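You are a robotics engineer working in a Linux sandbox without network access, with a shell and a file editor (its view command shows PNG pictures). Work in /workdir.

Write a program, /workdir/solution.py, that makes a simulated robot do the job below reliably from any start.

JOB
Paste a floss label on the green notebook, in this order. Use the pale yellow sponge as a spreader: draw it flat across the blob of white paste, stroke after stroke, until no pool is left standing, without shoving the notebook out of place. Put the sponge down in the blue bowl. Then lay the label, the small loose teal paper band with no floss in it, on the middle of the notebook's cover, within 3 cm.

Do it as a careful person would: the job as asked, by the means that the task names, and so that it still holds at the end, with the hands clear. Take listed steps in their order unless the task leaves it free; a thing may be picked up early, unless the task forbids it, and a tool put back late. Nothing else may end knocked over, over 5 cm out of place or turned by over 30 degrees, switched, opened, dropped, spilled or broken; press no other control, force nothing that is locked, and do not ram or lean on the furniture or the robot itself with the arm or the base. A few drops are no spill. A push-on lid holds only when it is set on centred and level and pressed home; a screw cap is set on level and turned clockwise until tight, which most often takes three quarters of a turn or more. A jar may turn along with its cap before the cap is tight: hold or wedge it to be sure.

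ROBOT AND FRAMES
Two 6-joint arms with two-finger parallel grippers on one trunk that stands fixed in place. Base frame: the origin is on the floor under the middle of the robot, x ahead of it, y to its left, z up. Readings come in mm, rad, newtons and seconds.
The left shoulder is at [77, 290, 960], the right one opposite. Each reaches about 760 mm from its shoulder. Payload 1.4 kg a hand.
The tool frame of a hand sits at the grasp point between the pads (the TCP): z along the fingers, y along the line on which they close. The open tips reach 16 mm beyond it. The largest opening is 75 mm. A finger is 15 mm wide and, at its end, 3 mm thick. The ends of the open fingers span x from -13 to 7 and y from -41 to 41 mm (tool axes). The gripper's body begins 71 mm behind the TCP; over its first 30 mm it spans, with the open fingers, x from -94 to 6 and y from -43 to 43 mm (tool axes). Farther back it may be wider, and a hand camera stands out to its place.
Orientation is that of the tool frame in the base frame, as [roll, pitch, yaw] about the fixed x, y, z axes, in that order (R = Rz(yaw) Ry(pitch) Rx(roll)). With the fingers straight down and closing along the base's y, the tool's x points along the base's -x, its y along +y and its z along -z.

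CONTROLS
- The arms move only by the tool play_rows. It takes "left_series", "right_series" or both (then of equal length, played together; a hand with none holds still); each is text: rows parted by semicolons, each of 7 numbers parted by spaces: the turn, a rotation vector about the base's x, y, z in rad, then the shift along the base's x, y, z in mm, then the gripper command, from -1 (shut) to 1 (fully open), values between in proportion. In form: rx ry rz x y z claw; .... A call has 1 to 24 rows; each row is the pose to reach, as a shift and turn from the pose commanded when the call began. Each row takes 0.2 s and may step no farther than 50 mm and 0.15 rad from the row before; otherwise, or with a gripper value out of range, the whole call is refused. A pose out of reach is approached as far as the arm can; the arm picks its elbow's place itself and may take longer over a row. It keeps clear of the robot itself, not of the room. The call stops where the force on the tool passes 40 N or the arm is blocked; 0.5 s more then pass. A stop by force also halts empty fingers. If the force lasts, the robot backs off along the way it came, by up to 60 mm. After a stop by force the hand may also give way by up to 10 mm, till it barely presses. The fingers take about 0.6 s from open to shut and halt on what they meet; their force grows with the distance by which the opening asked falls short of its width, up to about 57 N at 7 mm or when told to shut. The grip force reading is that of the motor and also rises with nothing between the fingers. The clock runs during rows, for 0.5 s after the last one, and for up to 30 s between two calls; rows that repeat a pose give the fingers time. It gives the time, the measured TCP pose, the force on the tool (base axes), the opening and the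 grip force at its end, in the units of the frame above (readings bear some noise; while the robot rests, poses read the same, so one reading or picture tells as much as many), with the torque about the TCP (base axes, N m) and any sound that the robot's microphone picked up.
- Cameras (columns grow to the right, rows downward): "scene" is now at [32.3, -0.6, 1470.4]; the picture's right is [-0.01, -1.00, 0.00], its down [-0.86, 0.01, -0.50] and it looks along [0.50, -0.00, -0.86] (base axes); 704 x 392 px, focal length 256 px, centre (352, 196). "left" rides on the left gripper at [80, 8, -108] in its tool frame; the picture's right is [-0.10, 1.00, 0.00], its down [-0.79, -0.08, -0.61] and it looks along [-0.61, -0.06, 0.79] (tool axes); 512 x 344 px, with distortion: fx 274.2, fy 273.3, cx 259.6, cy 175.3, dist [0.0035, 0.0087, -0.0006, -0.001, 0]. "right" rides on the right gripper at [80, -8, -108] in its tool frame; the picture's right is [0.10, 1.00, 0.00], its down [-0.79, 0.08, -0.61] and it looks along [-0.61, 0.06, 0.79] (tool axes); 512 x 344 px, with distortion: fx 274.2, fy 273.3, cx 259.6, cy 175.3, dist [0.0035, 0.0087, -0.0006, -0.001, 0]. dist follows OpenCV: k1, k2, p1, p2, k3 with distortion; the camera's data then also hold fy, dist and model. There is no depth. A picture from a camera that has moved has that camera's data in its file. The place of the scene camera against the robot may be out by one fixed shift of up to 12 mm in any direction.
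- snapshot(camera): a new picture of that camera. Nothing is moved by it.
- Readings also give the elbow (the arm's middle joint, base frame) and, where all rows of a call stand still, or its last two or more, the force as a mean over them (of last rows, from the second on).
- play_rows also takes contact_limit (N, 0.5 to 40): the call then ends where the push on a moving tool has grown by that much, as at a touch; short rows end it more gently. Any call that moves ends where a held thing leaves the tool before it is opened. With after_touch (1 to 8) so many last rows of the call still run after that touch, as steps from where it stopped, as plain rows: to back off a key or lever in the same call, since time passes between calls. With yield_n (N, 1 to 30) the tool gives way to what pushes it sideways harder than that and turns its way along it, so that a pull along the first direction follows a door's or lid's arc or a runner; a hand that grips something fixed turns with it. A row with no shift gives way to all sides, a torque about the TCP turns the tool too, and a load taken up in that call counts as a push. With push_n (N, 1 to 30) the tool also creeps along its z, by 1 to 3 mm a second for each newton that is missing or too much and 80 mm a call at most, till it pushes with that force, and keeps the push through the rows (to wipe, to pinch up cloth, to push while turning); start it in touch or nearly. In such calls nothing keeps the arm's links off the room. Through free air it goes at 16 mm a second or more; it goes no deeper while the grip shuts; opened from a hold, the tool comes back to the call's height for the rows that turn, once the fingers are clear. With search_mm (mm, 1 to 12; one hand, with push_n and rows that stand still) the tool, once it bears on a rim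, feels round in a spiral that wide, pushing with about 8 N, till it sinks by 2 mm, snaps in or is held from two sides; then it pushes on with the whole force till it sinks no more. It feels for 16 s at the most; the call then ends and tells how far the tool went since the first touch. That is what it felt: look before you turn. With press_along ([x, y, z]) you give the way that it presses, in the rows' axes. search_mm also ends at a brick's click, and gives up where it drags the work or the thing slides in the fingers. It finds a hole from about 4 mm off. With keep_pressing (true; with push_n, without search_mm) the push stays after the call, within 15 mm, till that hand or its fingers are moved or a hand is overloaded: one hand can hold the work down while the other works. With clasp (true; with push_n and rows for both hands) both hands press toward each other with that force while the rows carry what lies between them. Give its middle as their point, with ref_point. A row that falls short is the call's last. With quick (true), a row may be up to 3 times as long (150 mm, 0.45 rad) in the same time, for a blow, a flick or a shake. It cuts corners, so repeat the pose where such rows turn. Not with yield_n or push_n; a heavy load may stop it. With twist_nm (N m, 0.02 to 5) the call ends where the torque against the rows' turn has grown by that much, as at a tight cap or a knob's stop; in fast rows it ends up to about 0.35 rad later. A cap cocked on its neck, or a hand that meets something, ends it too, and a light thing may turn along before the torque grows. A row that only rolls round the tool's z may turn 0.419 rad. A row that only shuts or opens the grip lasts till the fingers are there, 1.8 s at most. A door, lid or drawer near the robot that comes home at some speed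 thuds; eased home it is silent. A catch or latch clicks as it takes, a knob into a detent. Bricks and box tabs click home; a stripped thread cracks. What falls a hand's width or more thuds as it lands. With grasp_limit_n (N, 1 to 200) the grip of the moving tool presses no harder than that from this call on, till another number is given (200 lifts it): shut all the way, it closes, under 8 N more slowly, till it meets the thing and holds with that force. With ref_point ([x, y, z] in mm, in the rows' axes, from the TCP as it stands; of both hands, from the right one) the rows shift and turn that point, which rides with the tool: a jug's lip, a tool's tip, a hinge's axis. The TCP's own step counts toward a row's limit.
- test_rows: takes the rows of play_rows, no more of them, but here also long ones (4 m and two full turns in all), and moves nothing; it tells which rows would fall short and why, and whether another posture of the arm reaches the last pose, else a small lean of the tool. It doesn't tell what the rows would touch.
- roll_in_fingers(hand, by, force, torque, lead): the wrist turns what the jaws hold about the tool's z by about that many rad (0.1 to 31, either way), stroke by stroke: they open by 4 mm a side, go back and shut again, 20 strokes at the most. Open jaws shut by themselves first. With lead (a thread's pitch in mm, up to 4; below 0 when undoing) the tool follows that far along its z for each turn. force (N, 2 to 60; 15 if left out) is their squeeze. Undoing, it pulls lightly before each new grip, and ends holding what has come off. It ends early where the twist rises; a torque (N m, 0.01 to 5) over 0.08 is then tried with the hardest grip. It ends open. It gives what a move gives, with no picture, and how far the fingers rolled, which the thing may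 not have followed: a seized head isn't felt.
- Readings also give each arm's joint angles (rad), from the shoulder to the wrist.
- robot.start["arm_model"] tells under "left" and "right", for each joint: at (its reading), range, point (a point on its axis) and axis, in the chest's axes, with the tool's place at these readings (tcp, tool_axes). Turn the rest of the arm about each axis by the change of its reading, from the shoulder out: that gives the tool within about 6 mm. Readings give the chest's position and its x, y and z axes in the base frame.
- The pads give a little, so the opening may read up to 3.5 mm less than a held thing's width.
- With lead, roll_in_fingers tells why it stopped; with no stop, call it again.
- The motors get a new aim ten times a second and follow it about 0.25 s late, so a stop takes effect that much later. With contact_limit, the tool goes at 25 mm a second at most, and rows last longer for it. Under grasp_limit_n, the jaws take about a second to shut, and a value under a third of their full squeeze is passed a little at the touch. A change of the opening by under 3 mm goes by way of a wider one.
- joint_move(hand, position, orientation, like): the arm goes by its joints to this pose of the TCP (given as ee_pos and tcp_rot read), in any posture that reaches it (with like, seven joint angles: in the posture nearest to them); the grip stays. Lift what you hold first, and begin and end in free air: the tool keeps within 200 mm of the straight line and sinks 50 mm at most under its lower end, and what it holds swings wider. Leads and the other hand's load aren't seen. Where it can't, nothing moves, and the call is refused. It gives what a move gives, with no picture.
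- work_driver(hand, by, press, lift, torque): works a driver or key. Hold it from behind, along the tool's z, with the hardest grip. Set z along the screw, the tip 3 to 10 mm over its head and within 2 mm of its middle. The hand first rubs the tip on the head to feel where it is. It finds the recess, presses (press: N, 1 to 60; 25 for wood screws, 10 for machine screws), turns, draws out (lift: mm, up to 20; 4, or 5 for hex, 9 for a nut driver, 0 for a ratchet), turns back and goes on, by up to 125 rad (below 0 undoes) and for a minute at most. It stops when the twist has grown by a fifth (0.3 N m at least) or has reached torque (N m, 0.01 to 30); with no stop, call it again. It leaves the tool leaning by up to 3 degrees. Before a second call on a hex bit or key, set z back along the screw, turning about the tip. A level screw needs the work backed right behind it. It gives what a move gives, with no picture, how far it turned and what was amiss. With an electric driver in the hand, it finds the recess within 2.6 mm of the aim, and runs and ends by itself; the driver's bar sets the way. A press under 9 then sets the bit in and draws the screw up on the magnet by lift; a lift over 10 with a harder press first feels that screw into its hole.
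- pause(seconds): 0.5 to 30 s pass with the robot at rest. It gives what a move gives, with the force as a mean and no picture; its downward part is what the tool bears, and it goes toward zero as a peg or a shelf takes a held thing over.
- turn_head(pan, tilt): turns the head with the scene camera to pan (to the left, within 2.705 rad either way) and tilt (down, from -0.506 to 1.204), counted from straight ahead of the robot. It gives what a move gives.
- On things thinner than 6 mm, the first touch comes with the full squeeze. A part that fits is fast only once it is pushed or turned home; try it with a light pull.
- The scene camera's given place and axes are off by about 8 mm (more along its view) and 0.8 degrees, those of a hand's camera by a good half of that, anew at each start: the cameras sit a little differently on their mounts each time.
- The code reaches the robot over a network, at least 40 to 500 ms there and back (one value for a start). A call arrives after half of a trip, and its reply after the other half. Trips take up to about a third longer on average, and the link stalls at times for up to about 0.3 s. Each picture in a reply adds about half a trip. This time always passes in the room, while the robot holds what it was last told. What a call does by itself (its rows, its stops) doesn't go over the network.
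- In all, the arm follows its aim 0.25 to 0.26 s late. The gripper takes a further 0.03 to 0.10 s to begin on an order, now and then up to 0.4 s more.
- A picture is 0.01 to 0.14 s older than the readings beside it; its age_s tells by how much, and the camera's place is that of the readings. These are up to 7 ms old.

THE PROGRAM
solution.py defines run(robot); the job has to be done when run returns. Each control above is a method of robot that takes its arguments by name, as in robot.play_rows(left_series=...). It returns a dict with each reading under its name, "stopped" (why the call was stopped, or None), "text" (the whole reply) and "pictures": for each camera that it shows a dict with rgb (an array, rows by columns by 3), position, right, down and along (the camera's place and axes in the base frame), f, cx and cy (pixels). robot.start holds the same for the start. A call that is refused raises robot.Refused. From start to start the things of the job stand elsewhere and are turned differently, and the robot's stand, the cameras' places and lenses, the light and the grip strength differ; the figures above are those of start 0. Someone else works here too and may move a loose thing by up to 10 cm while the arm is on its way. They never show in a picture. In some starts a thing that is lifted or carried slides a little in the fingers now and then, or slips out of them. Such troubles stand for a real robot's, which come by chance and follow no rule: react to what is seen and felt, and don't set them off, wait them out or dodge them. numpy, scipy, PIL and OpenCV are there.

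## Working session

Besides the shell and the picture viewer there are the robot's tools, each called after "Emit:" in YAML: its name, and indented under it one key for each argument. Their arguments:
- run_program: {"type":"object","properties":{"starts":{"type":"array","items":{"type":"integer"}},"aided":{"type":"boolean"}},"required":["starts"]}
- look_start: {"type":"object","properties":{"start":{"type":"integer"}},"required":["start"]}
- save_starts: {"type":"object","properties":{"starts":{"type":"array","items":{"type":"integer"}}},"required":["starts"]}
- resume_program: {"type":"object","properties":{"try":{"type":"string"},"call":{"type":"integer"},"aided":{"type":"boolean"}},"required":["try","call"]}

Start 0 reads:
t: 0.0
left_ee_pos: [305.2, 132.3, 972.7]
left_tcp_rot: [-3.135, -0.002, 3.14]
left_wrist_force: [-0.9, 0.2, -0.4]
left_ft_torque: [-0.03, -0.05, -0.01]
left_finger_gap: 75.3
left_gripper_force: 0.1
left_joint angles: [0.522, 0.236, 0.0, 1.59, 1.314, 1.564, 0.52]
left_elbow: [131.9, 259.4, 1219.6]
right_ee_pos: [251.6, -475.6, 1008.0]
right_tcp_rot: [-3.126, -0.002, 3.138]
right_wrist_force: [-1.0, -0.1, -0.3]
right_ft_torque: [0.02, 0.03, -0.02]
right_finger_gap: 75.1
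right_gripper_force: 0.0
right_joint angles: [-0.634, 0.08, 0.0, 1.63, 1.422, 1.583, -0.63]
right_elbow: [91.7, -323.0, 1221.7]
chest position: [0.1, -0.2, 960.0]
chest axes: [[1.0, -0.0002, 0.0], [0.0002, 1.0, 0.0], [0.0, 0.0, 1.0]]
head pan, tilt: [-0.009, 1.042]
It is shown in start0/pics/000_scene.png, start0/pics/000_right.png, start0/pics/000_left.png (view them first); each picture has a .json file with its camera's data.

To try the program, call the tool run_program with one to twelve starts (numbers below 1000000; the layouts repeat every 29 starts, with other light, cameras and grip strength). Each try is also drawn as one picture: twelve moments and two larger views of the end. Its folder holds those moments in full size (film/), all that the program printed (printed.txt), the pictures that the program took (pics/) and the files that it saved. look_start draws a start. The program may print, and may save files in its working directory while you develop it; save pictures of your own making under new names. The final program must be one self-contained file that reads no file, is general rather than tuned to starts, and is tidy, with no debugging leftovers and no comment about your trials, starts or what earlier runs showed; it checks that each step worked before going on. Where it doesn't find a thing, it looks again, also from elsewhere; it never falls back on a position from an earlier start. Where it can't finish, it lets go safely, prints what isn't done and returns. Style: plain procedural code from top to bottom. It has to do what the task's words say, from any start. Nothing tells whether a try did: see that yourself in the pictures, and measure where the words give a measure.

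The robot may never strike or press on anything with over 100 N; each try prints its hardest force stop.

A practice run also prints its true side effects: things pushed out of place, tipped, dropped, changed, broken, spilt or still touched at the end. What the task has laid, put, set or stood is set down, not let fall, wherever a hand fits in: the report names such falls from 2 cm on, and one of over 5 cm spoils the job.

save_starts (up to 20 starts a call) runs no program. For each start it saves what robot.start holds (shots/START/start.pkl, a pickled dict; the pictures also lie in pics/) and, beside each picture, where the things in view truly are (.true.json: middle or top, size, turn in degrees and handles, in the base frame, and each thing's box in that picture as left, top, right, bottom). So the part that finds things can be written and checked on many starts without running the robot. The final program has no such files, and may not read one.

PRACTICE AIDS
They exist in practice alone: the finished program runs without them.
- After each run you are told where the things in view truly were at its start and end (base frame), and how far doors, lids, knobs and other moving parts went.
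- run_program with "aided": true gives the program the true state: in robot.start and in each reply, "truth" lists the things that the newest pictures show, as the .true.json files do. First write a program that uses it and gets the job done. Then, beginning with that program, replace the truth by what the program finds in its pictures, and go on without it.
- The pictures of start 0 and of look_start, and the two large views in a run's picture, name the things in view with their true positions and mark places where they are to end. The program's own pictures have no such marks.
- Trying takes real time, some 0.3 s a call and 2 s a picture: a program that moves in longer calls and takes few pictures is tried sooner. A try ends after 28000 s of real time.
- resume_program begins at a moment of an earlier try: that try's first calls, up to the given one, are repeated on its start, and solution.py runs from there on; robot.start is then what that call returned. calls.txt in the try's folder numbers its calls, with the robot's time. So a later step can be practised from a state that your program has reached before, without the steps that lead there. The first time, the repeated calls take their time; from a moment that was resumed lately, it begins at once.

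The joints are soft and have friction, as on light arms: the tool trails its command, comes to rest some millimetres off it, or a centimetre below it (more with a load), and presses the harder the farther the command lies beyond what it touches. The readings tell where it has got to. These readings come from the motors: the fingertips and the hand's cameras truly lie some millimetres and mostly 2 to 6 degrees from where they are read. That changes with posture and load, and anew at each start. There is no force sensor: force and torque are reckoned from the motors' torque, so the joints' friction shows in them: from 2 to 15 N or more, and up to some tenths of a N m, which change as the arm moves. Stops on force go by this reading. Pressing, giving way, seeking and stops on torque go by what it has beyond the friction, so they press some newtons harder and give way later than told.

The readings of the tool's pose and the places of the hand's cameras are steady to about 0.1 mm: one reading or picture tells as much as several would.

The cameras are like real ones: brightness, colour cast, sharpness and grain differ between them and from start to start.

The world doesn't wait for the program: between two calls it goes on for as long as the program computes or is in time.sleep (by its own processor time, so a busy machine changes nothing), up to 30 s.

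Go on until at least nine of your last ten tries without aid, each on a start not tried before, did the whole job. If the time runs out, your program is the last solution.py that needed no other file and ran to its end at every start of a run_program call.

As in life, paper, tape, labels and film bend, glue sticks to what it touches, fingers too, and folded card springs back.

```bash
cd /workdir; ls -laR . | head -50; cat start0/pics/*.json; nproc; python3 -V; pip list 2>/dev/null | head -50
```

```text
.:
total 16
drwxr-xr-x  4 agent agent 4096 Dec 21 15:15 .
drwxr-xr-x 22 root  root  4096 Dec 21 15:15 ..
drwxr-xr-x  2 agent agent 4096 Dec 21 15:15 pics
drwxr-xr-x  3 agent agent 4096 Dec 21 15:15 start0

./pics:
total 8
drwxr-xr-x 2 agent agent 4096 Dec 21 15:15 .
drwxr-xr-x 4 agent agent 4096 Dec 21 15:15 ..

./start0:
total 12
drwxr-xr-x 3 agent agent 4096 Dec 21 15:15 .
drwxr-xr-x 4 agent agent 4096 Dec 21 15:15 ..
drwxr-xr-x 2 agent agent 4096 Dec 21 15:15 pics

./start0/pics:
total 772
drwxr-xr-x 2 agent agent   4096 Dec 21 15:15 .
drwxr-xr-x 3 agent agent   4096 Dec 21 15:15 ..
-rw-r--r-- 1 agent agent    275 Jan  1  1970 000_left.json
-rw-r--r-- 1 agent agent 207743 Jan  1  1970 000_left.png
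-rw-r--r-- 1 agent agent    275 Jan  1  1970 000_right.json
-rw-r--r-- 1 agent agent 204766 Jan  1  1970 000_right.png
-rw-r--r-- 1 agent agent    192 Jan  1  1970 000_scene.json
-rw-r--r-- 1 agent agent 354020 Jan  1  1970 000_scene.png
{"position": [225.1, 141.6, 1080.6], "right": [0.0991, 0.9951, -0.0071], "down": [0.7874, -0.0741, 0.612], "along": [0.6084, -0.0663, -0.7909], "f": 274.2, "cx": 259.6, "cy": 175.3, "fy": 273.3, "dist": [0.0035, 0.0087, -0.0006, -0.001, 0], "model": "radial", "age_s": 0.051}{"position": [171.7, -481.1, 1115.9], "right": [-0.0952, 0.9953, -0.0139], "down": [0.7874, 0.0839, 0.6107], "along": [0.609, 0.0472, -0.7917], "f": 274.2, "cx": 259.6, "cy": 175.3, "fy": 273.3, "dist": [0.0035, 0.0087, -0.0006, -0.001, 0], "model": "radial", "age_s": 0.053}{"position": [32.3, -0.6, 1470.4], "right": [-0.0087, -1.0, 0.0], "down": [-0.8636, 0.0075, -0.5041], "along": [0.5041, -0.0044, -0.8637], "f": 256.3, "cx": 352.0, "cy": 196.0, "age_s": 0.036}2
Python 3.13.15
```

View /workdir/start0/pics/000_scene.png

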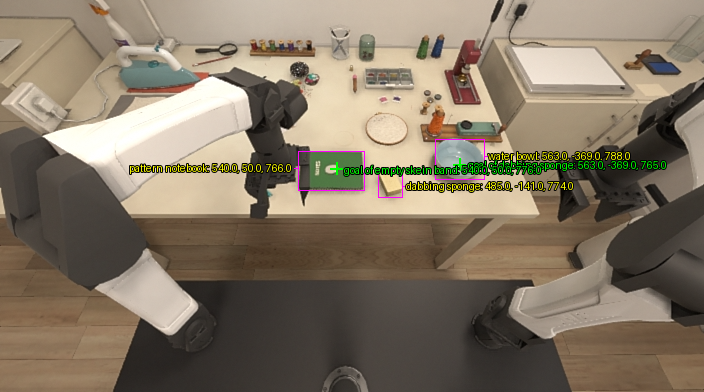

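View /workdir/start0/pics/000_right.png

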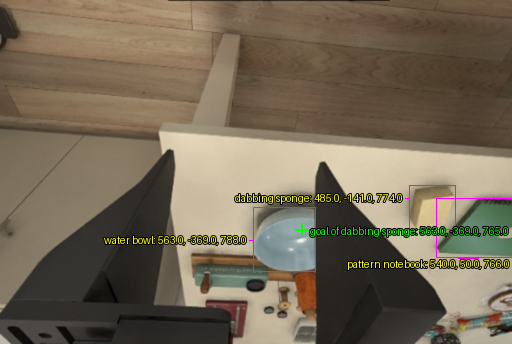

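View /workdir/start0/pics/000_left.png

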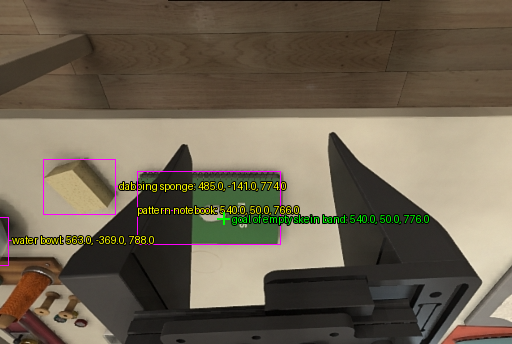

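Emit:
save_starts:
  starts: [0,1,2,3,4,5,6,7,8,9,10,11,12,13,14,15,16,17,18,19]

```text
shots/0: start.pkl, pics/000_scene.true.json, pics/000_right.true.json, pics/000_left.true.json
shots/1: start.pkl, pics/000_scene.true.json, pics/000_right.true.json, pics/000_left.true.json
shots/2: start.pkl, pics/000_scene.true.json, pics/000_right.true.json, pics/000_left.true.json
shots/3: start.pkl, pics/000_scene.true.json, pics/000_right.true.json, pics/000_left.true.json
shots/4: start.pkl, pics/000_scene.true.json, pics/000_right.true.json, pics/000_left.true.json
shots/5: start.pkl, pics/000_scene.true.json, pics/000_right.true.json, pics/000_left.true.json
shots/6: start.pkl, pics/000_scene.true.json, pics/000_right.true.json, pics/000_left.true.json
shots/7: start.pkl, pics/000_scene.true.json, pics/000_right.true.json, pics/000_left.true.json
shots/8: start.pkl, pics/000_scene.true.json, pics/000_right.true.json, pics/000_left.true.json
shots/9: start.pkl, pics/000_scene.true.json, pics/000_right.true.json, pics/000_left.true.json
shots/10: start.pkl, pics/000_scene.true.json, pics/000_right.true.json, pics/000_left.true.json
shots/11: start.pkl, pics/000_scene.true.json, pics/000_right.true.json, pics/000_left.true.json
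shots/12: start.pkl, pics/000_scene.true.json, pics/000_right.true.json, pics/000_left.true.json
shots/13: start.pkl, pics/000_scene.true.json, pics/000_right.true.json, pics/000_left.true.json
shots/14: start.pkl, pics/000_scene.true.json, pics/000_right.true.json, pics/000_left.true.json
shots/15: start.pkl, pics/000_scene.true.json, pics/000_right.true.json, pics/000_left.true.json
shots/16: start.pkl, pics/000_scene.true.json, pics/000_right.true.json, pics/000_left.true.json
shots/17: start.pkl, pics/000_scene.true.json, pics/000_right.true.json, pics/000_left.true.json
shots/18: start.pkl, pics/000_scene.true.json, pics/000_right.true.json, pics/000_left.true.json
shots/19: start.pkl, pics/000_scene.true.json, pics/000_right.true.json, pics/000_left.true.json
```

Emit:
look_start:
  start: 1

```text
t: 0.0
left_ee_pos: [320.5, 98.6, 972.4]
left_tcp_rot: [3.136, 0.004, -3.14]
left_wrist_force: [-0.4, -0.7, -0.5]
left_ft_torque: [0.04, 0.0, 0.01]
left_finger_gap: 74.9
left_gripper_force: 0.1
left_joint angles: [0.588, 0.36, 0.0, 1.429, 1.353, 1.578, 0.59]
left_elbow: [153.8, 240.4, 1206.1]
right_ee_pos: [298.0, -150.0, 997.3]
right_tcp_rot: [3.138, -0.002, 3.14]
right_wrist_force: [-0.5, 0.5, 0.5]
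right_ft_torque: [-0.02, -0.02, 0.04]
right_finger_gap: 75.1
right_gripper_force: 0.0
right_joint angles: [0.487, 0.182, 0.0, 1.559, 1.401, 1.566, 0.487]
right_elbow: [124.3, -268.5, 1222.4]
chest position: [-0.0, -0.0, 960.2]
chest axes: [[1.0, -0.0002, 0.0], [0.0002, 1.0, 0.0], [0.0, 0.0, 1.0]]
head pan, tilt: [-0.148, 1.042]
pictures: runs/002_start1/pics/000_scene.png, runs/002_start1/pics/000_right.png, runs/002_start1/pics/000_left.png
```

Emit:
save_starts:
  starts: [20,21,22,23,24,25,26,27,28]

```text
shots/20: start.pkl, pics/000_scene.true.json, pics/000_right.true.json, pics/000_left.true.json
shots/21: start.pkl, pics/000_scene.true.json, pics/000_right.true.json, pics/000_left.true.json
shots/22: start.pkl, pics/000_scene.true.json, pics/000_right.true.json, pics/000_left.true.json
shots/23: start.pkl, pics/000_scene.true.json, pics/000_right.true.json, pics/000_left.true.json
shots/24: start.pkl, pics/000_scene.true.json, pics/000_right.true.json, pics/000_left.true.json
shots/25: start.pkl, pics/000_scene.true.json, pics/000_right.true.json, pics/000_left.true.json
shots/26: start.pkl, pics/000_scene.true.json, pics/000_right.true.json, pics/000_left.true.json
shots/27: start.pkl, pics/000_scene.true.json, pics/000_right.true.json, pics/000_left.true.json
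shots/28: start.pkl, pics/000_scene.true.json, pics/000_right.true.json, pics/000_left.true.json
```

```bash
cd /workdir; ls shots/0 shots/0/pics; cat shots/0/pics/*.true.json; echo; cat shots/1/pics/000_scene.true.json; python3 -c "
import pickle
d=pickle.load(open('shots/0/start.pkl','rb'))
for k,v in d.items():
    if k=='pictures':
        for c,p in v.items(): print(c,{a:(b if a!='rgb' else b.shape) for a,b in p.items()})
    else: print(repr(k),v)
"
```

```text
shots/0:
pics
start.pkl

shots/0/pics:
000_left.json
000_left.png
000_left.true.json
000_right.json
000_right.png
000_right.true.json
000_scene.json
000_scene.png
000_scene.true.json
{"time_s": 0.0, "things": [{"name": "dabbing sponge", "centre": [485.0, -141.0, 774.0], "corners": [[525.0, -153.0, 770.0], [511.0, -108.0, 779.0], [444.0, -130.0, 778.0], [458.0, -174.0, 769.0]], "top_z": 788.0, "box": [43, 159, 115, 214]}, {"name": "water bowl", "top": [563.0, -369.0, 765.0], "size": [73.0, 73.0], "yaw": 86.0}, {"name": "pattern notebook", "centre": [540.0, 50.0, 766.0], "size": [155.0, 210.0, 13.0], "yaw": 0.0, "tilt": 0, "foot_top_z": [760.0, 773.0], "box": [137, 171, 280, 244]}, {"name": "water bowl", "centre": [563.0, -369.0, 788.0], "size": [156.0, 152.0, 56.0], "yaw": 86.0, "tilt": 0, "foot_top_z": [760.0, 816.0], "box": [-3, 217, 8, 265]}]}{"time_s": 0.0, "things": [{"name": "dabbing sponge", "centre": [485.0, -141.0, 774.0], "corners": [[525.0, -153.0, 770.0], [511.0, -108.0, 779.0], [444.0, -130.0, 778.0], [458.0, -174.0, 769.0]], "top_z": 788.0, "box": [409, 185, 455, 229]}, {"name": "water bowl", "top": [563.0, -369.0, 765.0], "size": [73.0, 73.0], "yaw": 86.0}, {"name": "pattern notebook", "centre": [540.0, 50.0, 766.0], "size": [155.0, 210.0, 13.0], "yaw": 0.0, "tilt": 0, "foot_top_z": [760.0, 773.0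], "box": [436, 198, 521, 257]}, {"name": "water bowl", "centre": [563.0, -369.0, 788.0], "size": [156.0, 152.0, 56.0], "yaw": 86.0, "tilt": 0, "foot_top_z": [760.0, 816.0], "box": [253, 207, 315, 271]}]}{"time_s": 0.0, "things": [{"name": "dabbing sponge", "centre": [485.0, -141.0, 774.0], "corners": [[525.0, -153.0, 770.0], [511.0, -108.0, 779.0], [444.0, -130.0, 778.0], [458.0, -174.0, 769.0]], "top_z": 788.0, "box": [378, 170, 402, 197]}, {"name": "water bowl", "top": [563.0, -369.0, 765.0], "size": [73.0, 73.0], "yaw": 86.0}, {"name": "pattern notebook", "centre": [540.0, 50.0, 766.0], "size": [155.0, 210.0, 13.0], "yaw": 0.0, "tilt": 0, "foot_top_z": [760.0, 773.0], "box": [298, 151, 364, 190]}, {"name": "water bowl", "centre": [563.0, -369.0, 788.0], "size": [156.0, 152.0, 56.0], "yaw": 86.0, "tilt": 0, "foot_top_z": [760.0, 816.0], "box": [435, 139, 484, 179]}]}
{"time_s": 0.0, "things": [{"name": "dabbing sponge", "centre": [432.0, -203.0, 774.0], "corners": [[471.0, -188.0, 769.0], [403.0, -173.0, 770.0], [393.0, -218.0, 779.0], [461.0, -233.0, 778.0]], "top_z": 788.0, "box": [386, 179, 403, 204]}, {"name": "water bowl", "top": [514.0, -400.0, 765.0], "size": [73.0, 73.0], "yaw": -155.0}, {"name": "empty skein band", "centre": [432.0, 453.0, 763.0], "size": [29.0, 20.0, 6.0], "yaw": 115.0, "tilt": 0, "foot_top_z": [760.0, 766.0], "box": [176, 217, 185, 225]}, {"name": "pattern notebook", "centre": [497.0, 63.0, 766.0], "size": [155.0, 210.0, 13.0], "yaw": -97.0, "tilt": 0, "foot_top_z": [760.0, 773.0], "box": [282, 159, 333, 217]}, {"name": "water bowl", "centre": [514.0, -400.0, 788.0], "size": [156.0, 152.0, 56.0], "yaw": -155.0, "tilt": 0, "foot_top_z": [760.0, 816.0], "box": [425, 138, 474, 179]}, {"name": "floss cone", "centre": [665.0, -320.0, 824.0], "size":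 [48.0, 47.0, 96.0], "yaw": -90.0, "tilt": 0, "foot_top_z": [776.0, 872.0]}]}'stopped' None
'text' t: 0.0
left_ee_pos: [305.2, 132.3, 972.7]
left_tcp_rot: [-3.135, -0.002, 3.14]
left_wrist_force: [-0.9, 0.2, -0.4]
left_ft_torque: [-0.03, -0.05, -0.01]
left_finger_gap: 75.3
left_gripper_force: 0.1
left_joint angles: [0.522, 0.236, 0.0, 1.59, 1.314, 1.564, 0.52]
left_elbow: [131.9, 259.4, 1219.6]
right_ee_pos: [251.6, -475.6, 1008.0]
right_tcp_rot: [-3.126, -0.002, 3.138]
right_wrist_force: [-1.0, -0.1, -0.3]
right_ft_torque: [0.02, 0.03, -0.02]
right_finger_gap: 75.1
right_gripper_force: 0.0
right_joint angles: [-0.634, 0.08, 0.0, 1.63, 1.422, 1.583, -0.63]
right_elbow: [91.7, -323.0, 1221.7]
chest position: [0.1, -0.2, 960.0]
chest axes: [[1.0, -0.0002, 0.0], [0.0002, 1.0, 0.0], [0.0, 0.0, 1.0]]
head pan, tilt: [-0.009, 1.042]
't' 0.0
'left_ee_pos' [305.2, 132.3, 972.7]
'left_tcp_rot' [-3.135, -0.002, 3.14]
'left_wrist_force' [-0.9, 0.2, -0.4]
'left_ft_torque' [-0.03, -0.05, -0.01]
'left_finger_gap' 75.3
'left_gripper_force' 0.1
'left_joint angles' [0.522, 0.236, 0.0, 1.59, 1.314, 1.564, 0.52]
'left_elbow' [131.9, 259.4, 1219.6]
'right_ee_pos' [251.6, -475.6, 1008.0]
'right_tcp_rot' [-3.126, -0.002, 3.138]
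'right_wrist_force' [-1.0, -0.1, -0.3]
'right_ft_torque' [0.02, 0.03, -0.02]
'right_finger_gap' 75.1
'right_gripper_force' 0.0
'right_joint angles' [-0.634, 0.08, 0.0, 1.63, 1.422, 1.583, -0.63]
'right_elbow' [91.7, -323.0, 1221.7]
'chest position' [0.1, -0.2, 960.0]
'chest axes' [[1.0, -0.0002, 0.0], [0.0002, 1.0, 0.0], [0.0, 0.0, 1.0]]
'head pan, tilt' [-0.009, 1.042]
scene {'position': array([ 3.2300e+01, -6.0000e-01,  1.4704e+03]), 'right': array([-0.0087, -1.    ,  0.    ]), 'down': array([-0.8636,  0.0075, -0.5041]), 'along': array([ 0.5041, -0.0044, -0.8637]), 'f': 256.3, 'cx': 352.0, 'cy': 196.0, 'age_s': 0.036, 'rgb': (392, 704, 3)}
right {'position': array([ 171.7, -481.1, 1115.9]), 'right': array([-0.0952,  0.9953, -0.0139]), 'down': array([0.7874, 0.0839, 0.6107]), 'along': array([ 0.609 ,  0.0472, -0.7917]), 'f': 274.2, 'cx': 259.6, 'cy': 175.3, 'fy': 273.3, 'dist': array([ 0.0035,  0.0087, -0.0006, -0.001 ,  0.    ]), 'model': 'radial', 'age_s': 0.053, 'rgb': (344, 512, 3)}
left {'position': array([ 225.1,  141.6, 1080.6]), 'right': array([ 0.0991,  0.9951, -0.0071]), 'down': array([ 0.7874, -0.0741,  0.612 ]), 'along': array([ 0.6084, -0.0663, -0.7909]), 'f': 274.2, 'cx': 259.6, 'cy': 175.3, 'fy': 273.3, 'dist': array([ 0.0035,  0.0087, -0.0006, -0.001 ,  0.    ]), 'model': 'radial', 'age_s': 0.051, 'rgb': (344, 512, 3)}
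'arm_model' {'left': {'at': [0.52203, 0.23579, 0.0, 1.59069, 1.31336, 1.56312, 0.51976], 'range': [[-2.58309, 3.01942], [-1.53589, 2.05949], [0.0, 0.0], [0.03491, 3.05433], [-1.53589, 1.53589], [0.03491, 3.10669], [-2.05949, 2.05949]], 'point': [[60.0, 300.0, -40.9], [77.3, 290.0, 0.0], [77.3, 290.0, 0.0], [130.8, 259.3, 256.7], [349.4, 133.5, 252.8], [383.8, 113.8, 178.9], [349.5, 133.2, 143.5]], 'axis': [[0.0, 0.0, -1.0], [0.4986, 0.8668, 0.0], [0.0, 0.0, 0.0], [0.4986, 0.8668, 0.0], [0.4986, 0.8668, 0.0], [0.8668, -0.4986, 0.0018], [0.0023, 0.0075, 1.0]], 'slides': [False, False, False, False, False, False, False], 'tcp': [305.1, 132.3, 12.6], 'tool_axes': [[-1.0, 0.0022, 0.0023], [0.0022, 1.0, -0.0076], [-0.0023, -0.0075, -1.0]]}, 'right': {'at': [-0.63321, 0.08098, 0.0, 1.62996, 1.42332, 1.58371, -0.63024], 'range': [[-2.58309, 3.01942], [-1.53589, 2.05949], [0.0, 0.0], [0.03491, 3.05433], [-1.53589, 1.53589], [0.03491, 3.10669], [-2.05949, 2.05949]], 'point': [[60.0, -300.0, -40.9], [76.1, -311.8, 0.0], [76.1, -311.8, 0.0], [93.3, -324.4, 263.1], [295.7, -473.0, 288.3], [327.9, -496.7, 214.6], [296.0, -473.8, 179.0]], 'axis': [[0.0, 0.0, 1.0], [0.5918, 0.8061, 0.0], [0.0, 0.0, 0.0], [0.5918, 0.8061, 0.0], [0.5918, 0.8061, 0.0], [-0.8061, 0.5917, -0.0074], [-0.0017, -0.0148, -0.9999]], 'slides': [False, False, False, False, False, False, False], 'tcp': [251.8, -475.6, 48.1], 'tool_axes': [[-1.0, 0.003, 0.0016], [0.003, 0.9999, -0.0148], [-0.0017, -0.0148, -0.9999]]}}
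```

View /workdir/runs/002_start1/pics/000_scene.png

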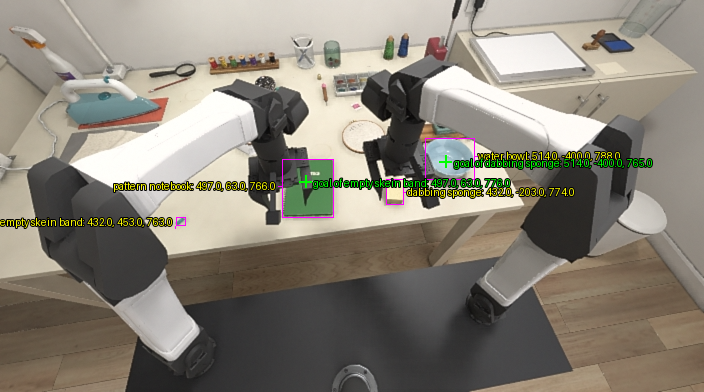

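```bash
cd /workdir; cat > tab.py <<'E'
import json,pickle,numpy as np
for s in range(29):
    T={}
    for c in ['scene','left','right']:
        for t in json.load(open(f'shots/{s}/pics/000_{c}.true.json'))['things']:
            if 'top' in t: continue
            T[t['name']]=t
    d=pickle.load(open(f'shots/{s}/start.pkl','rb'))
    o=f"{s:2d} "
    for n in ['pattern notebook','dabbing sponge','water bowl','empty skein band']:
        t=T.pop(n,None)
        if t is None: o+=f"| {n[:7]} none "; continue
        if 'corners' in t:
            c=np.array(t['corners']); 
            e=c[1]-c[0]; f=c[2]-c[1]
            hi=c[np.argsort(c[:,2])]
            dirn=hi[2:].mean(0)-hi[:2].mean(0)
            o+=f"| sp {t['centre']} {np.linalg.norm(e):.0f} {np.linalg.norm(f):.0f} up {np.degrees(np.arctan2(dirn[1],dirn[0])):.0f} top {t['top_z']}"
        else: o+=f"| {n[:7]} {t['centre']} {t['yaw']} "
    print(o.replace('.0',''), list(T)); print('      ',d['left_ee_pos'],d['right_ee_pos'],d['chest position'],d['head pan, tilt'], d['pictures']['scene']['f'],d['pictures']['scene']['position'])
E
python3 tab.py
python3 -c "
from PIL import Image
for k in range(0,29,6):
    W=Image.new('RGB',(704*2,392*3))
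    for i,s in enumerate(range(k,min(29,k+6))):
        W.paste(Image.open(f'shots/{s}/pics/000_scene.png'),(704*(i%2),392*(i//2)))
    W.save(f'pics/m{k}.png')
"
```

```text
 0 | pattern [540, 50, 766] 0 | sp [485, -141, 774] 48 71 up 107 top 788| water b [563, -369, 788] 86 | empty s none  []
       [305.2, 132.3, 972.7] [251.6, -475.6, 1008.0] [0.1, -0.2, 960.0] [-0.009, 1.042] 256.3 [ 3.2300e+01 -6.0000e-01  1.4704e+03]
 1 | pattern [497, 63, 766] -97 | sp [432, -203, 774] 70 47 up -103 top 788| water b [514, -400, 788] -155 | empty s [432, 453, 763] 115  ['floss cone']
       [320.5, 98.6, 972.4] [298.0, -150.0, 997.3] [-0.0, -0.0, 960.2] [-0.148, 1.042] 263.9 [  31.5  -11.6 1470.5]
 2 | pattern [540, 50, 766] 0 | sp [412, -122, 774] 47 70 up -27 top 788| water b [588, -386, 788] -98 | empty s [419, 325, 763] 45  ['floss cone', 'practice hoop']
       [314.0, 119.4, 972.9] [339.8, -199.2, 972.9] [0.0, -0.0, 960.1] [0.195, 0.852] 284.9 [  45.1   18.  1486.8]
 3 | pattern [481, -8, 766] 175 | sp [465, -183, 774] 70 46 up 0 top 788| water b [494, -438, 788] -54 | empty s [503, 347, 763] 106  ['winder crank']
       [320.7, 96.5, 972.9] [241.9, -484.2, 969.9] [0.1, 0.1, 959.9] [-0.042, 0.838] 303.6 [  47.8   -3.9 1488.2]
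 4 | pattern [440, 100, 766] 0 | sp [394, -89, 774] 47 70 up 101 top 788| water b [400, -322, 788] 159 | empty s [531, 306, 763] 179  ['floss cone', 'practice hoop', 'winder chuck']
       [311.1, 115.2, 972.5] [314.6, -107.5, 972.4] [0.0, 0.1, 959.9] [0.119, 1.19] 316.4 [  18.5    7.7 1459.9]
 5 | pattern [471, 3, 766] 172 | sp [380, -185, 774] 47 70 up 141 top 788| water b [446, -373, 788] -50 | empty s [381, 227, 763] 103  ['floss cone', 'practice hoop']
       [268.9, 45.5, 973.3] [337.4, -204.4, 972.4] [-0.0, -0.0, 959.9] [-0.019, 1.049] 296.2 [ 3.1700e+01 -1.4000e+00  1.4699e+03]
 6 | pattern [540, 45, 766] 2 | sp [498, -110, 774] 46 71 up -168 top 788| water b [449, -322, 788] -107 | empty s [400, 214, 763] 21  []
       [297.8, 145.9, 973.2] [253.8, -472.8, 970.8] [-0.0, -0.1, 959.9] [-0.147, 0.887] 293.5 [  43.5  -13.3 1483.6]
 7 | pattern [440, 50, 766] 0 | sp [414, -132, 774] 47 71 up 176 top 788| water b [467, -386, 788] 32 | empty s [406, 193, 763] 41  ['winder crank', 'winder chuck', 'floss cone']
       [312.4, 121.8, 972.6] [245.0, -482.7, 970.1] [-0.0, -0.0, 960.0] [-0.34, 1.105] 245.8 [  22.7  -24.3 1465.7]
 8 | pattern [440, 50, 766] 0 | sp [382, -104, 774] 71 48 up -100 top 788| water b [362, -363, 788] -52 | empty s [304, 411, 763] 60  ['practice hoop', 'floss cone']
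       [312.8, 120.7, 972.5] [305.2, -131.6, 972.6] [0.1, -0.1, 959.9] [-0.08, 1.201] 305.8 [  17.9   -5.1 1459.2]
 9 | pattern [490, 50, 766] 0 | sp [367, -119, 774] 70 47 up 46 top 788| water b [428, -388, 788] 7 | empty s [465, 315, 763] 10  ['practice hoop', 'floss cone']
       [318.7, 97.1, 973.5] [308.3, -125.2, 972.8] [0.0, 0.2, 960.0] [-0.038, 0.862] 236.4 [  46.1   -3.5 1485.8]
10 | pattern [440, 0, 766] 0 | sp [351, -219, 774] 72 48 up -117 top 788| water b [354, -407, 788] 153 | empty s [504, 179, 763] -95  ['floss cone', 'practice hoop', 'winder chuck']
       [264.7, 64.3, 998.5] [305.7, -247.4, 972.2] [-0.0, -0.1, 960.2] [-0.499, 0.941] 245.9 [  29.9  -41.4 1478.8]
11 | pattern [440, 50, 766] 0 | sp [317, -200, 774] 47 70 up 125 top 788| water b [407, -394, 788] 141 | empty s [299, 224, 763] -141  ['floss cone', 'winder chuck', 'practice hoop', 'winder crank', 'empty spool']
       [262.3, 80.3, 1002.4] [340.4, -249.2, 972.1] [-0.2, 0.2, 960.1] [-0.248, 0.96] 261.1 [  36.4  -20.8 1477.2]
12 | pattern [440, 50, 766] 0 | sp [371, -125, 774] 70 48 up -144 top 788| water b [430, -363, 788] 97 | empty s [491, 397, 763] -82  ['practice hoop']
       [311.2, 117.4, 972.9] [256.8, -89.5, 1000.9] [0.0, -0.1, 960.0] [-0.147, 0.972] 290.3 [  37.2  -12.3 1476.3]
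13 | pattern [440, 50, 766] 0 | sp [329, -161, 774] 70 47 up 44 top 788| water b [390, -331, 788] -50 | empty s [466, 430, 763] -168  ['practice hoop', 'floss cone']
       [293.0, 159.5, 972.4] [308.9, -123.3, 972.3] [0.1, 0.0, 960.0] [-0.005, 1.026] 314.7 [ 3.3600e+01 -5.0000e-01  1.4717e+03]
14 | pattern [540, 0, 766] 0 | sp [520, -177, 774] 46 71 up 0 top 788| water b [510, -393, 788] -49 | empty s [583, 138, 763] -160  []
       [267.1, 52.3, 993.2] [234.5, -491.3, 1011.7] [-0.1, -0.1, 960.0] [-0.363, 0.869] 308.1 [  39.7  -32.6 1485.3]
15 | pattern [440, 100, 766] 0 | sp [417, -79, 774] 47 70 up -39 top 788| water b [408, -316, 788] -116 | empty s [336, 266, 763] -44  ['practice hoop', 'floss cone', 'winder chuck']
       [292.9, 160.9, 972.4] [320.9, -92.1, 973.0] [-0.0, -0.1, 960.0] [0.33, 1.201] 246.0 [  14.6   20.7 1459.2]
16 | pattern [540, 50, 766] 0 | sp [474, -236, 774] 71 47 up 71 top 788| water b [569, -396, 788] 138 | empty s [416, 324, 763] 95  []
       [322.0, 89.8, 973.2] [249.1, -479.3, 1012.8] [-0.2, 0.0, 960.0] [-0.031, 0.787] 238.1 [  51.    -3.1 1492.9]
17 | pattern [540, 50, 766] 0 | sp [423, -129, 774] 70 47 up 63 top 788| water b [511, -332, 788] 74 | empty s [395, 211, 763] -19  []
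       [305.3, 131.4, 972.8] [298.9, -148.5, 972.5] [0.0, 0.1, 959.9] [0.017, 1.047] 278.6 [3.1800e+01 1.3000e+00 1.4701e+03]
18 | pattern [490, 50, 766] 0 | sp [366, -111, 774] 47 70 up 131 top 788| water b [500, -356, 788] 83 | empty s [440, 343, 763] 133  ['practice hoop', 'floss cone']
       [246.8, 115.4, 1024.6] [315.5, -105.6, 972.5] [-0.0, -0.2, 960.1] [0.147, 1.023] 258.7 [  33.1   11.7 1472. ]
19 | pattern [490, 0, 766] 0 | sp [408, -193, 774] 47 69 up -84 top 788| water b [473, -337, 788] -4 | empty s [554, 237, 763] -4  ['practice hoop']
       [320.1, 100.5, 972.2] [294.4, -156.3, 972.2] [-0.2, 0.0, 959.9] [0.126, 1.121] 289.0 [  24.9    8.9 1464.6]
20 | pattern [490, 100, 766] 0 | sp [457, -75, 774] 48 70 up -11 top 788| water b [484, -349, 788] 106 | empty s [484, 304, 763] -102  ['floss cone', 'practice hoop']
       [311.1, 117.9, 972.9] [300.3, -143.0, 972.2] [-0.0, -0.0, 959.9] [0.07, 1.119] 260.8 [  25.4    5.  1464.7]
21 | pattern [440, 50, 766] 0 | sp [319, -117, 774] 47 70 up -55 top 788| water b [377, -316, 788] 146 | empty s [432, 363, 763] -39  ['practice hoop', 'floss cone']
       [311.6, 125.3, 972.7] [313.9, -111.6, 972.7] [-0.1, -0.0, 960.1] [0.068, 1.136] 252.4 [  23.9    4.7 1463.4]
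22 | pattern [490, 0, 766] 0 | sp [402, -234, 774] 46 71 up -8 top 788| water b [451, -405, 788] -78 | empty s [526, 282, 763] 125  ['floss cone', 'practice hoop']
       [268.2, 57.1, 995.3] [342.9, -196.1, 972.6] [-0.0, 0.1, 959.8] [-0.349, 1.04] 292.8 [  27.7  -26.8 1470.6]
23 | pattern [481, 18, 766] 102 | sp [437, -120, 774] 47 70 up 90 top 788| water b [389, -332, 788] 178 | empty s [576, 315, 763] -20  ['practice hoop']
       [250.0, 107.0, 1023.8] [303.4, -138.9, 1003.3] [0.1, -0.1, 960.0] [-0.021, 0.958] 248.2 [  39.2   -1.8 1477.4]
24 | pattern [490, 50, 766] 0 | sp [445, -170, 774] 71 48 up -100 top 788| water b [547, -357, 788] 179 | empty s [392, 236, 763] 33  ['winder crank']
       [259.7, 86.8, 1024.0] [248.6, -478.8, 1015.6] [-0.0, 0.2, 959.9] [-0.351, 0.894] 297.4 [  38.5  -30.9 1483. ]
25 | pattern [440, 50, 766] 0 | sp [411, -176, 774] 47 70 up -43 top 788| water b [405, -345, 788] -166 | empty s [427, 373, 763] -130  ['winder crank', 'winder chuck', 'floss cone']
       [311.7, 117.8, 973.2] [258.0, -464.7, 1018.8] [0.1, 0.0, 959.9] [-0.086, 1.201] 301.9 [  17.8   -5.4 1459.3]
26 | pattern [425, 42, 766] 180 | sp [369, -154, 774] 47 70 up 95 top 788| water b [342, -312, 788] -93 | empty s [530, 310, 763] 106  ['practice hoop', 'floss cone']
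       [302.8, 139.8, 972.7] [303.2, -137.8, 972.6] [0.2, 0.1, 960.1] [-0.202, 1.117] 309.7 [  24.4  -14.5 1464.9]
27 | pattern [490, 50, 766] 0 | sp [417, -230, 774] 70 47 up -122 top 788| water b [498, -404, 788] -125 | empty s [406, 377, 763] 123  ['winder crank', 'winder chuck']
       [257.0, 88.7, 1001.8] [251.4, -477.1, 970.1] [-0.0, -0.2, 960.1] [-0.026, 1.114] 241.5 [  26.1   -1.8 1465.1]
28 | pattern [437, 111, 766] -83 | sp [323, -99, 774] 71 48 up -120 top 788| water b [390, -240, 788] -94 | empty s [336, 240, 763] -12  ['practice hoop']
       [300.3, 146.9, 1008.5] [263.6, -70.8, 1009.7] [-0.0, 0.1, 960.0] [0.012, 1.077] 302.5 [2.9300e+01 9.0000e-01 1.4679e+03]
```

View /workdir/pics/m0.png

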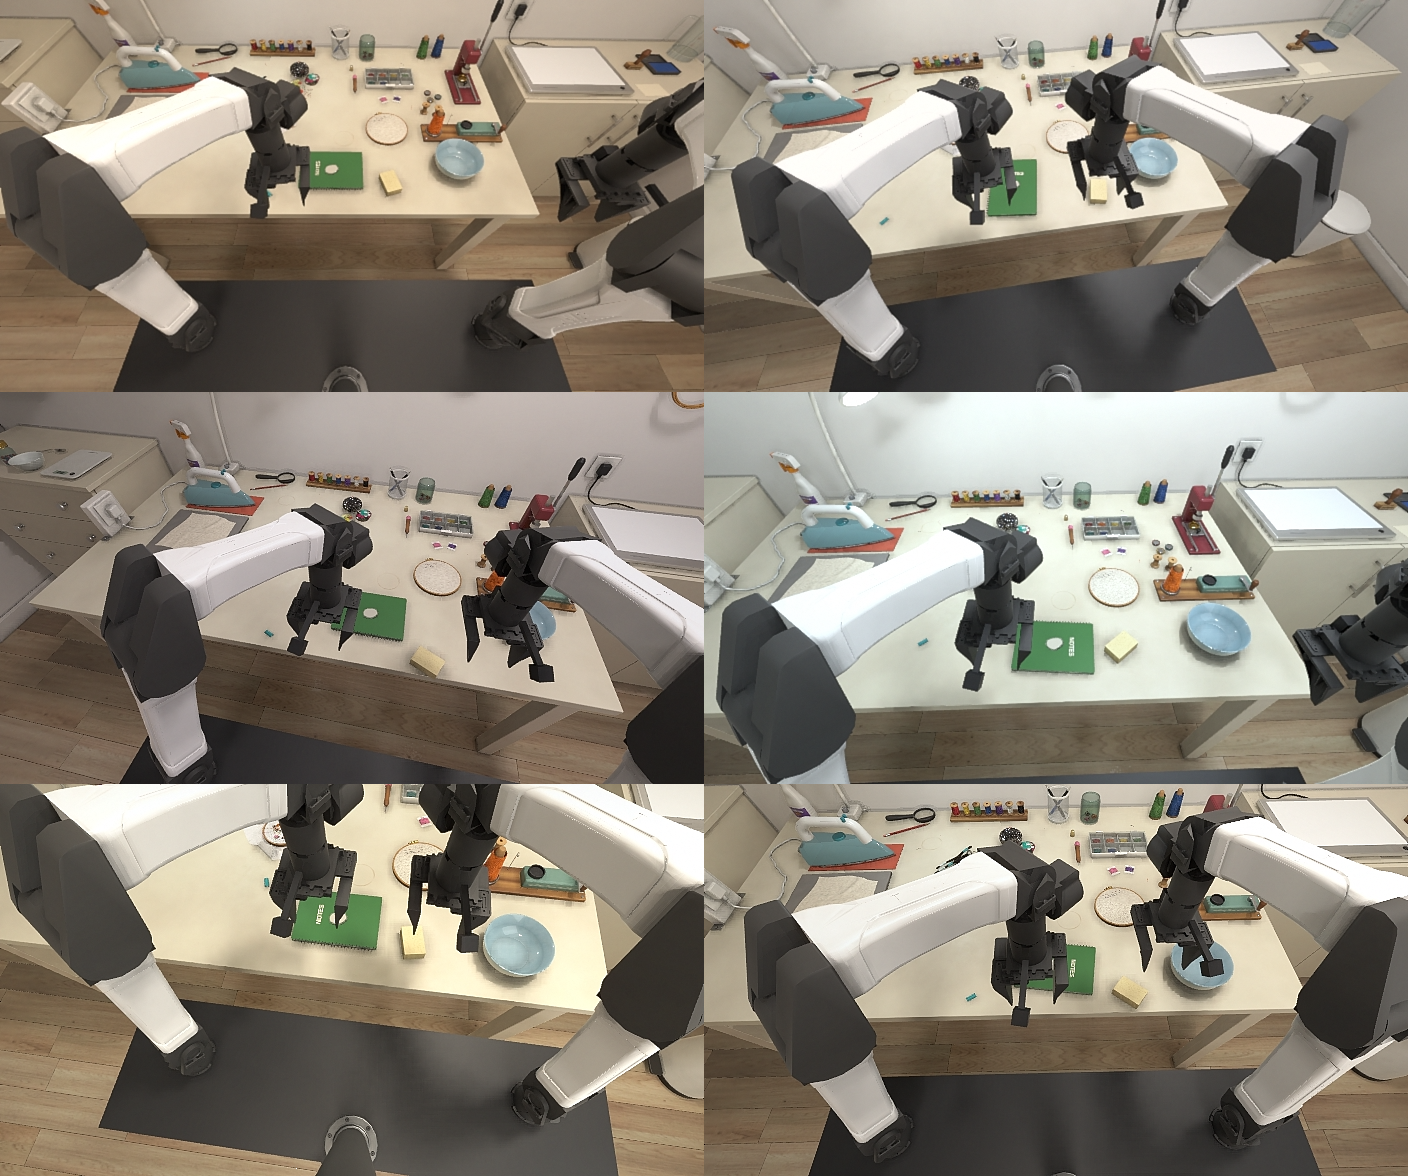

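View /workdir/pics/m6.png

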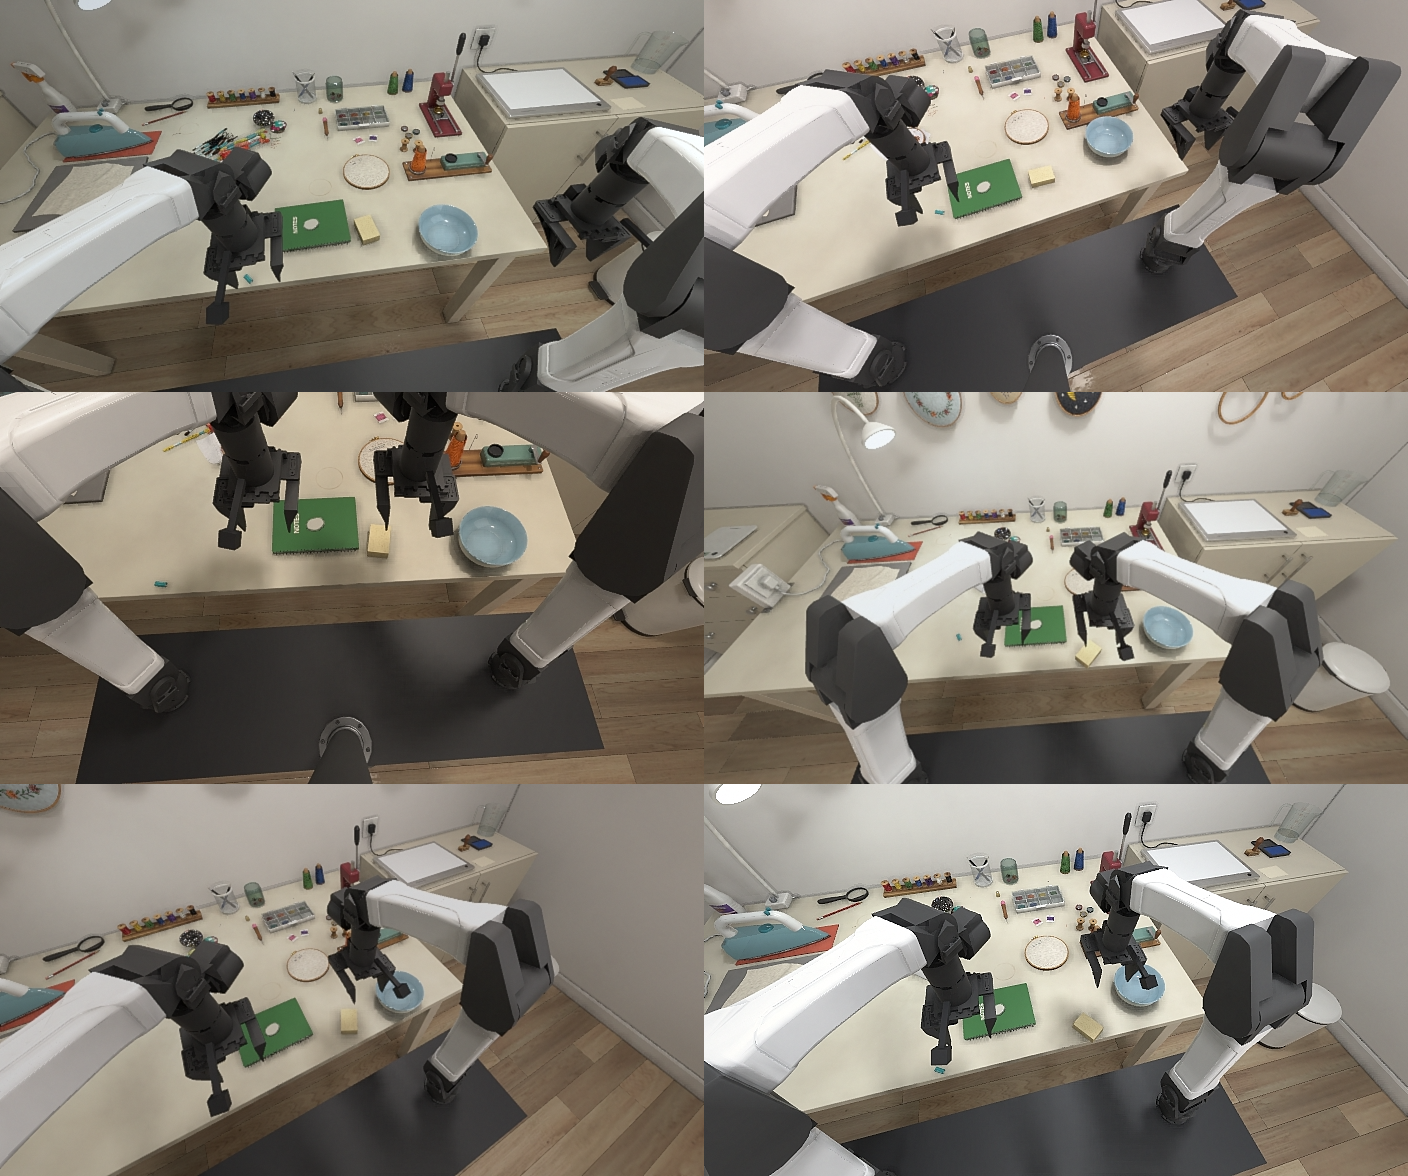

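```bash
cd /workdir; python3 -c "
from PIL import Image
W=Image.new('RGB',(512*3,344*4))
for i,s in enumerate([4,8,11,13,21,28]):
    W.paste(Image.open(f'shots/{s}/pics/000_left.png'),(512*(i%3),344*(2*(i//3))))
    W.paste(Image.open(f'shots/{s}/pics/000_right.png'),(512*(i%3),344*(2*(i//3)+1)))
W.save('pics/h.png')
"
```

```text
(no output)
```

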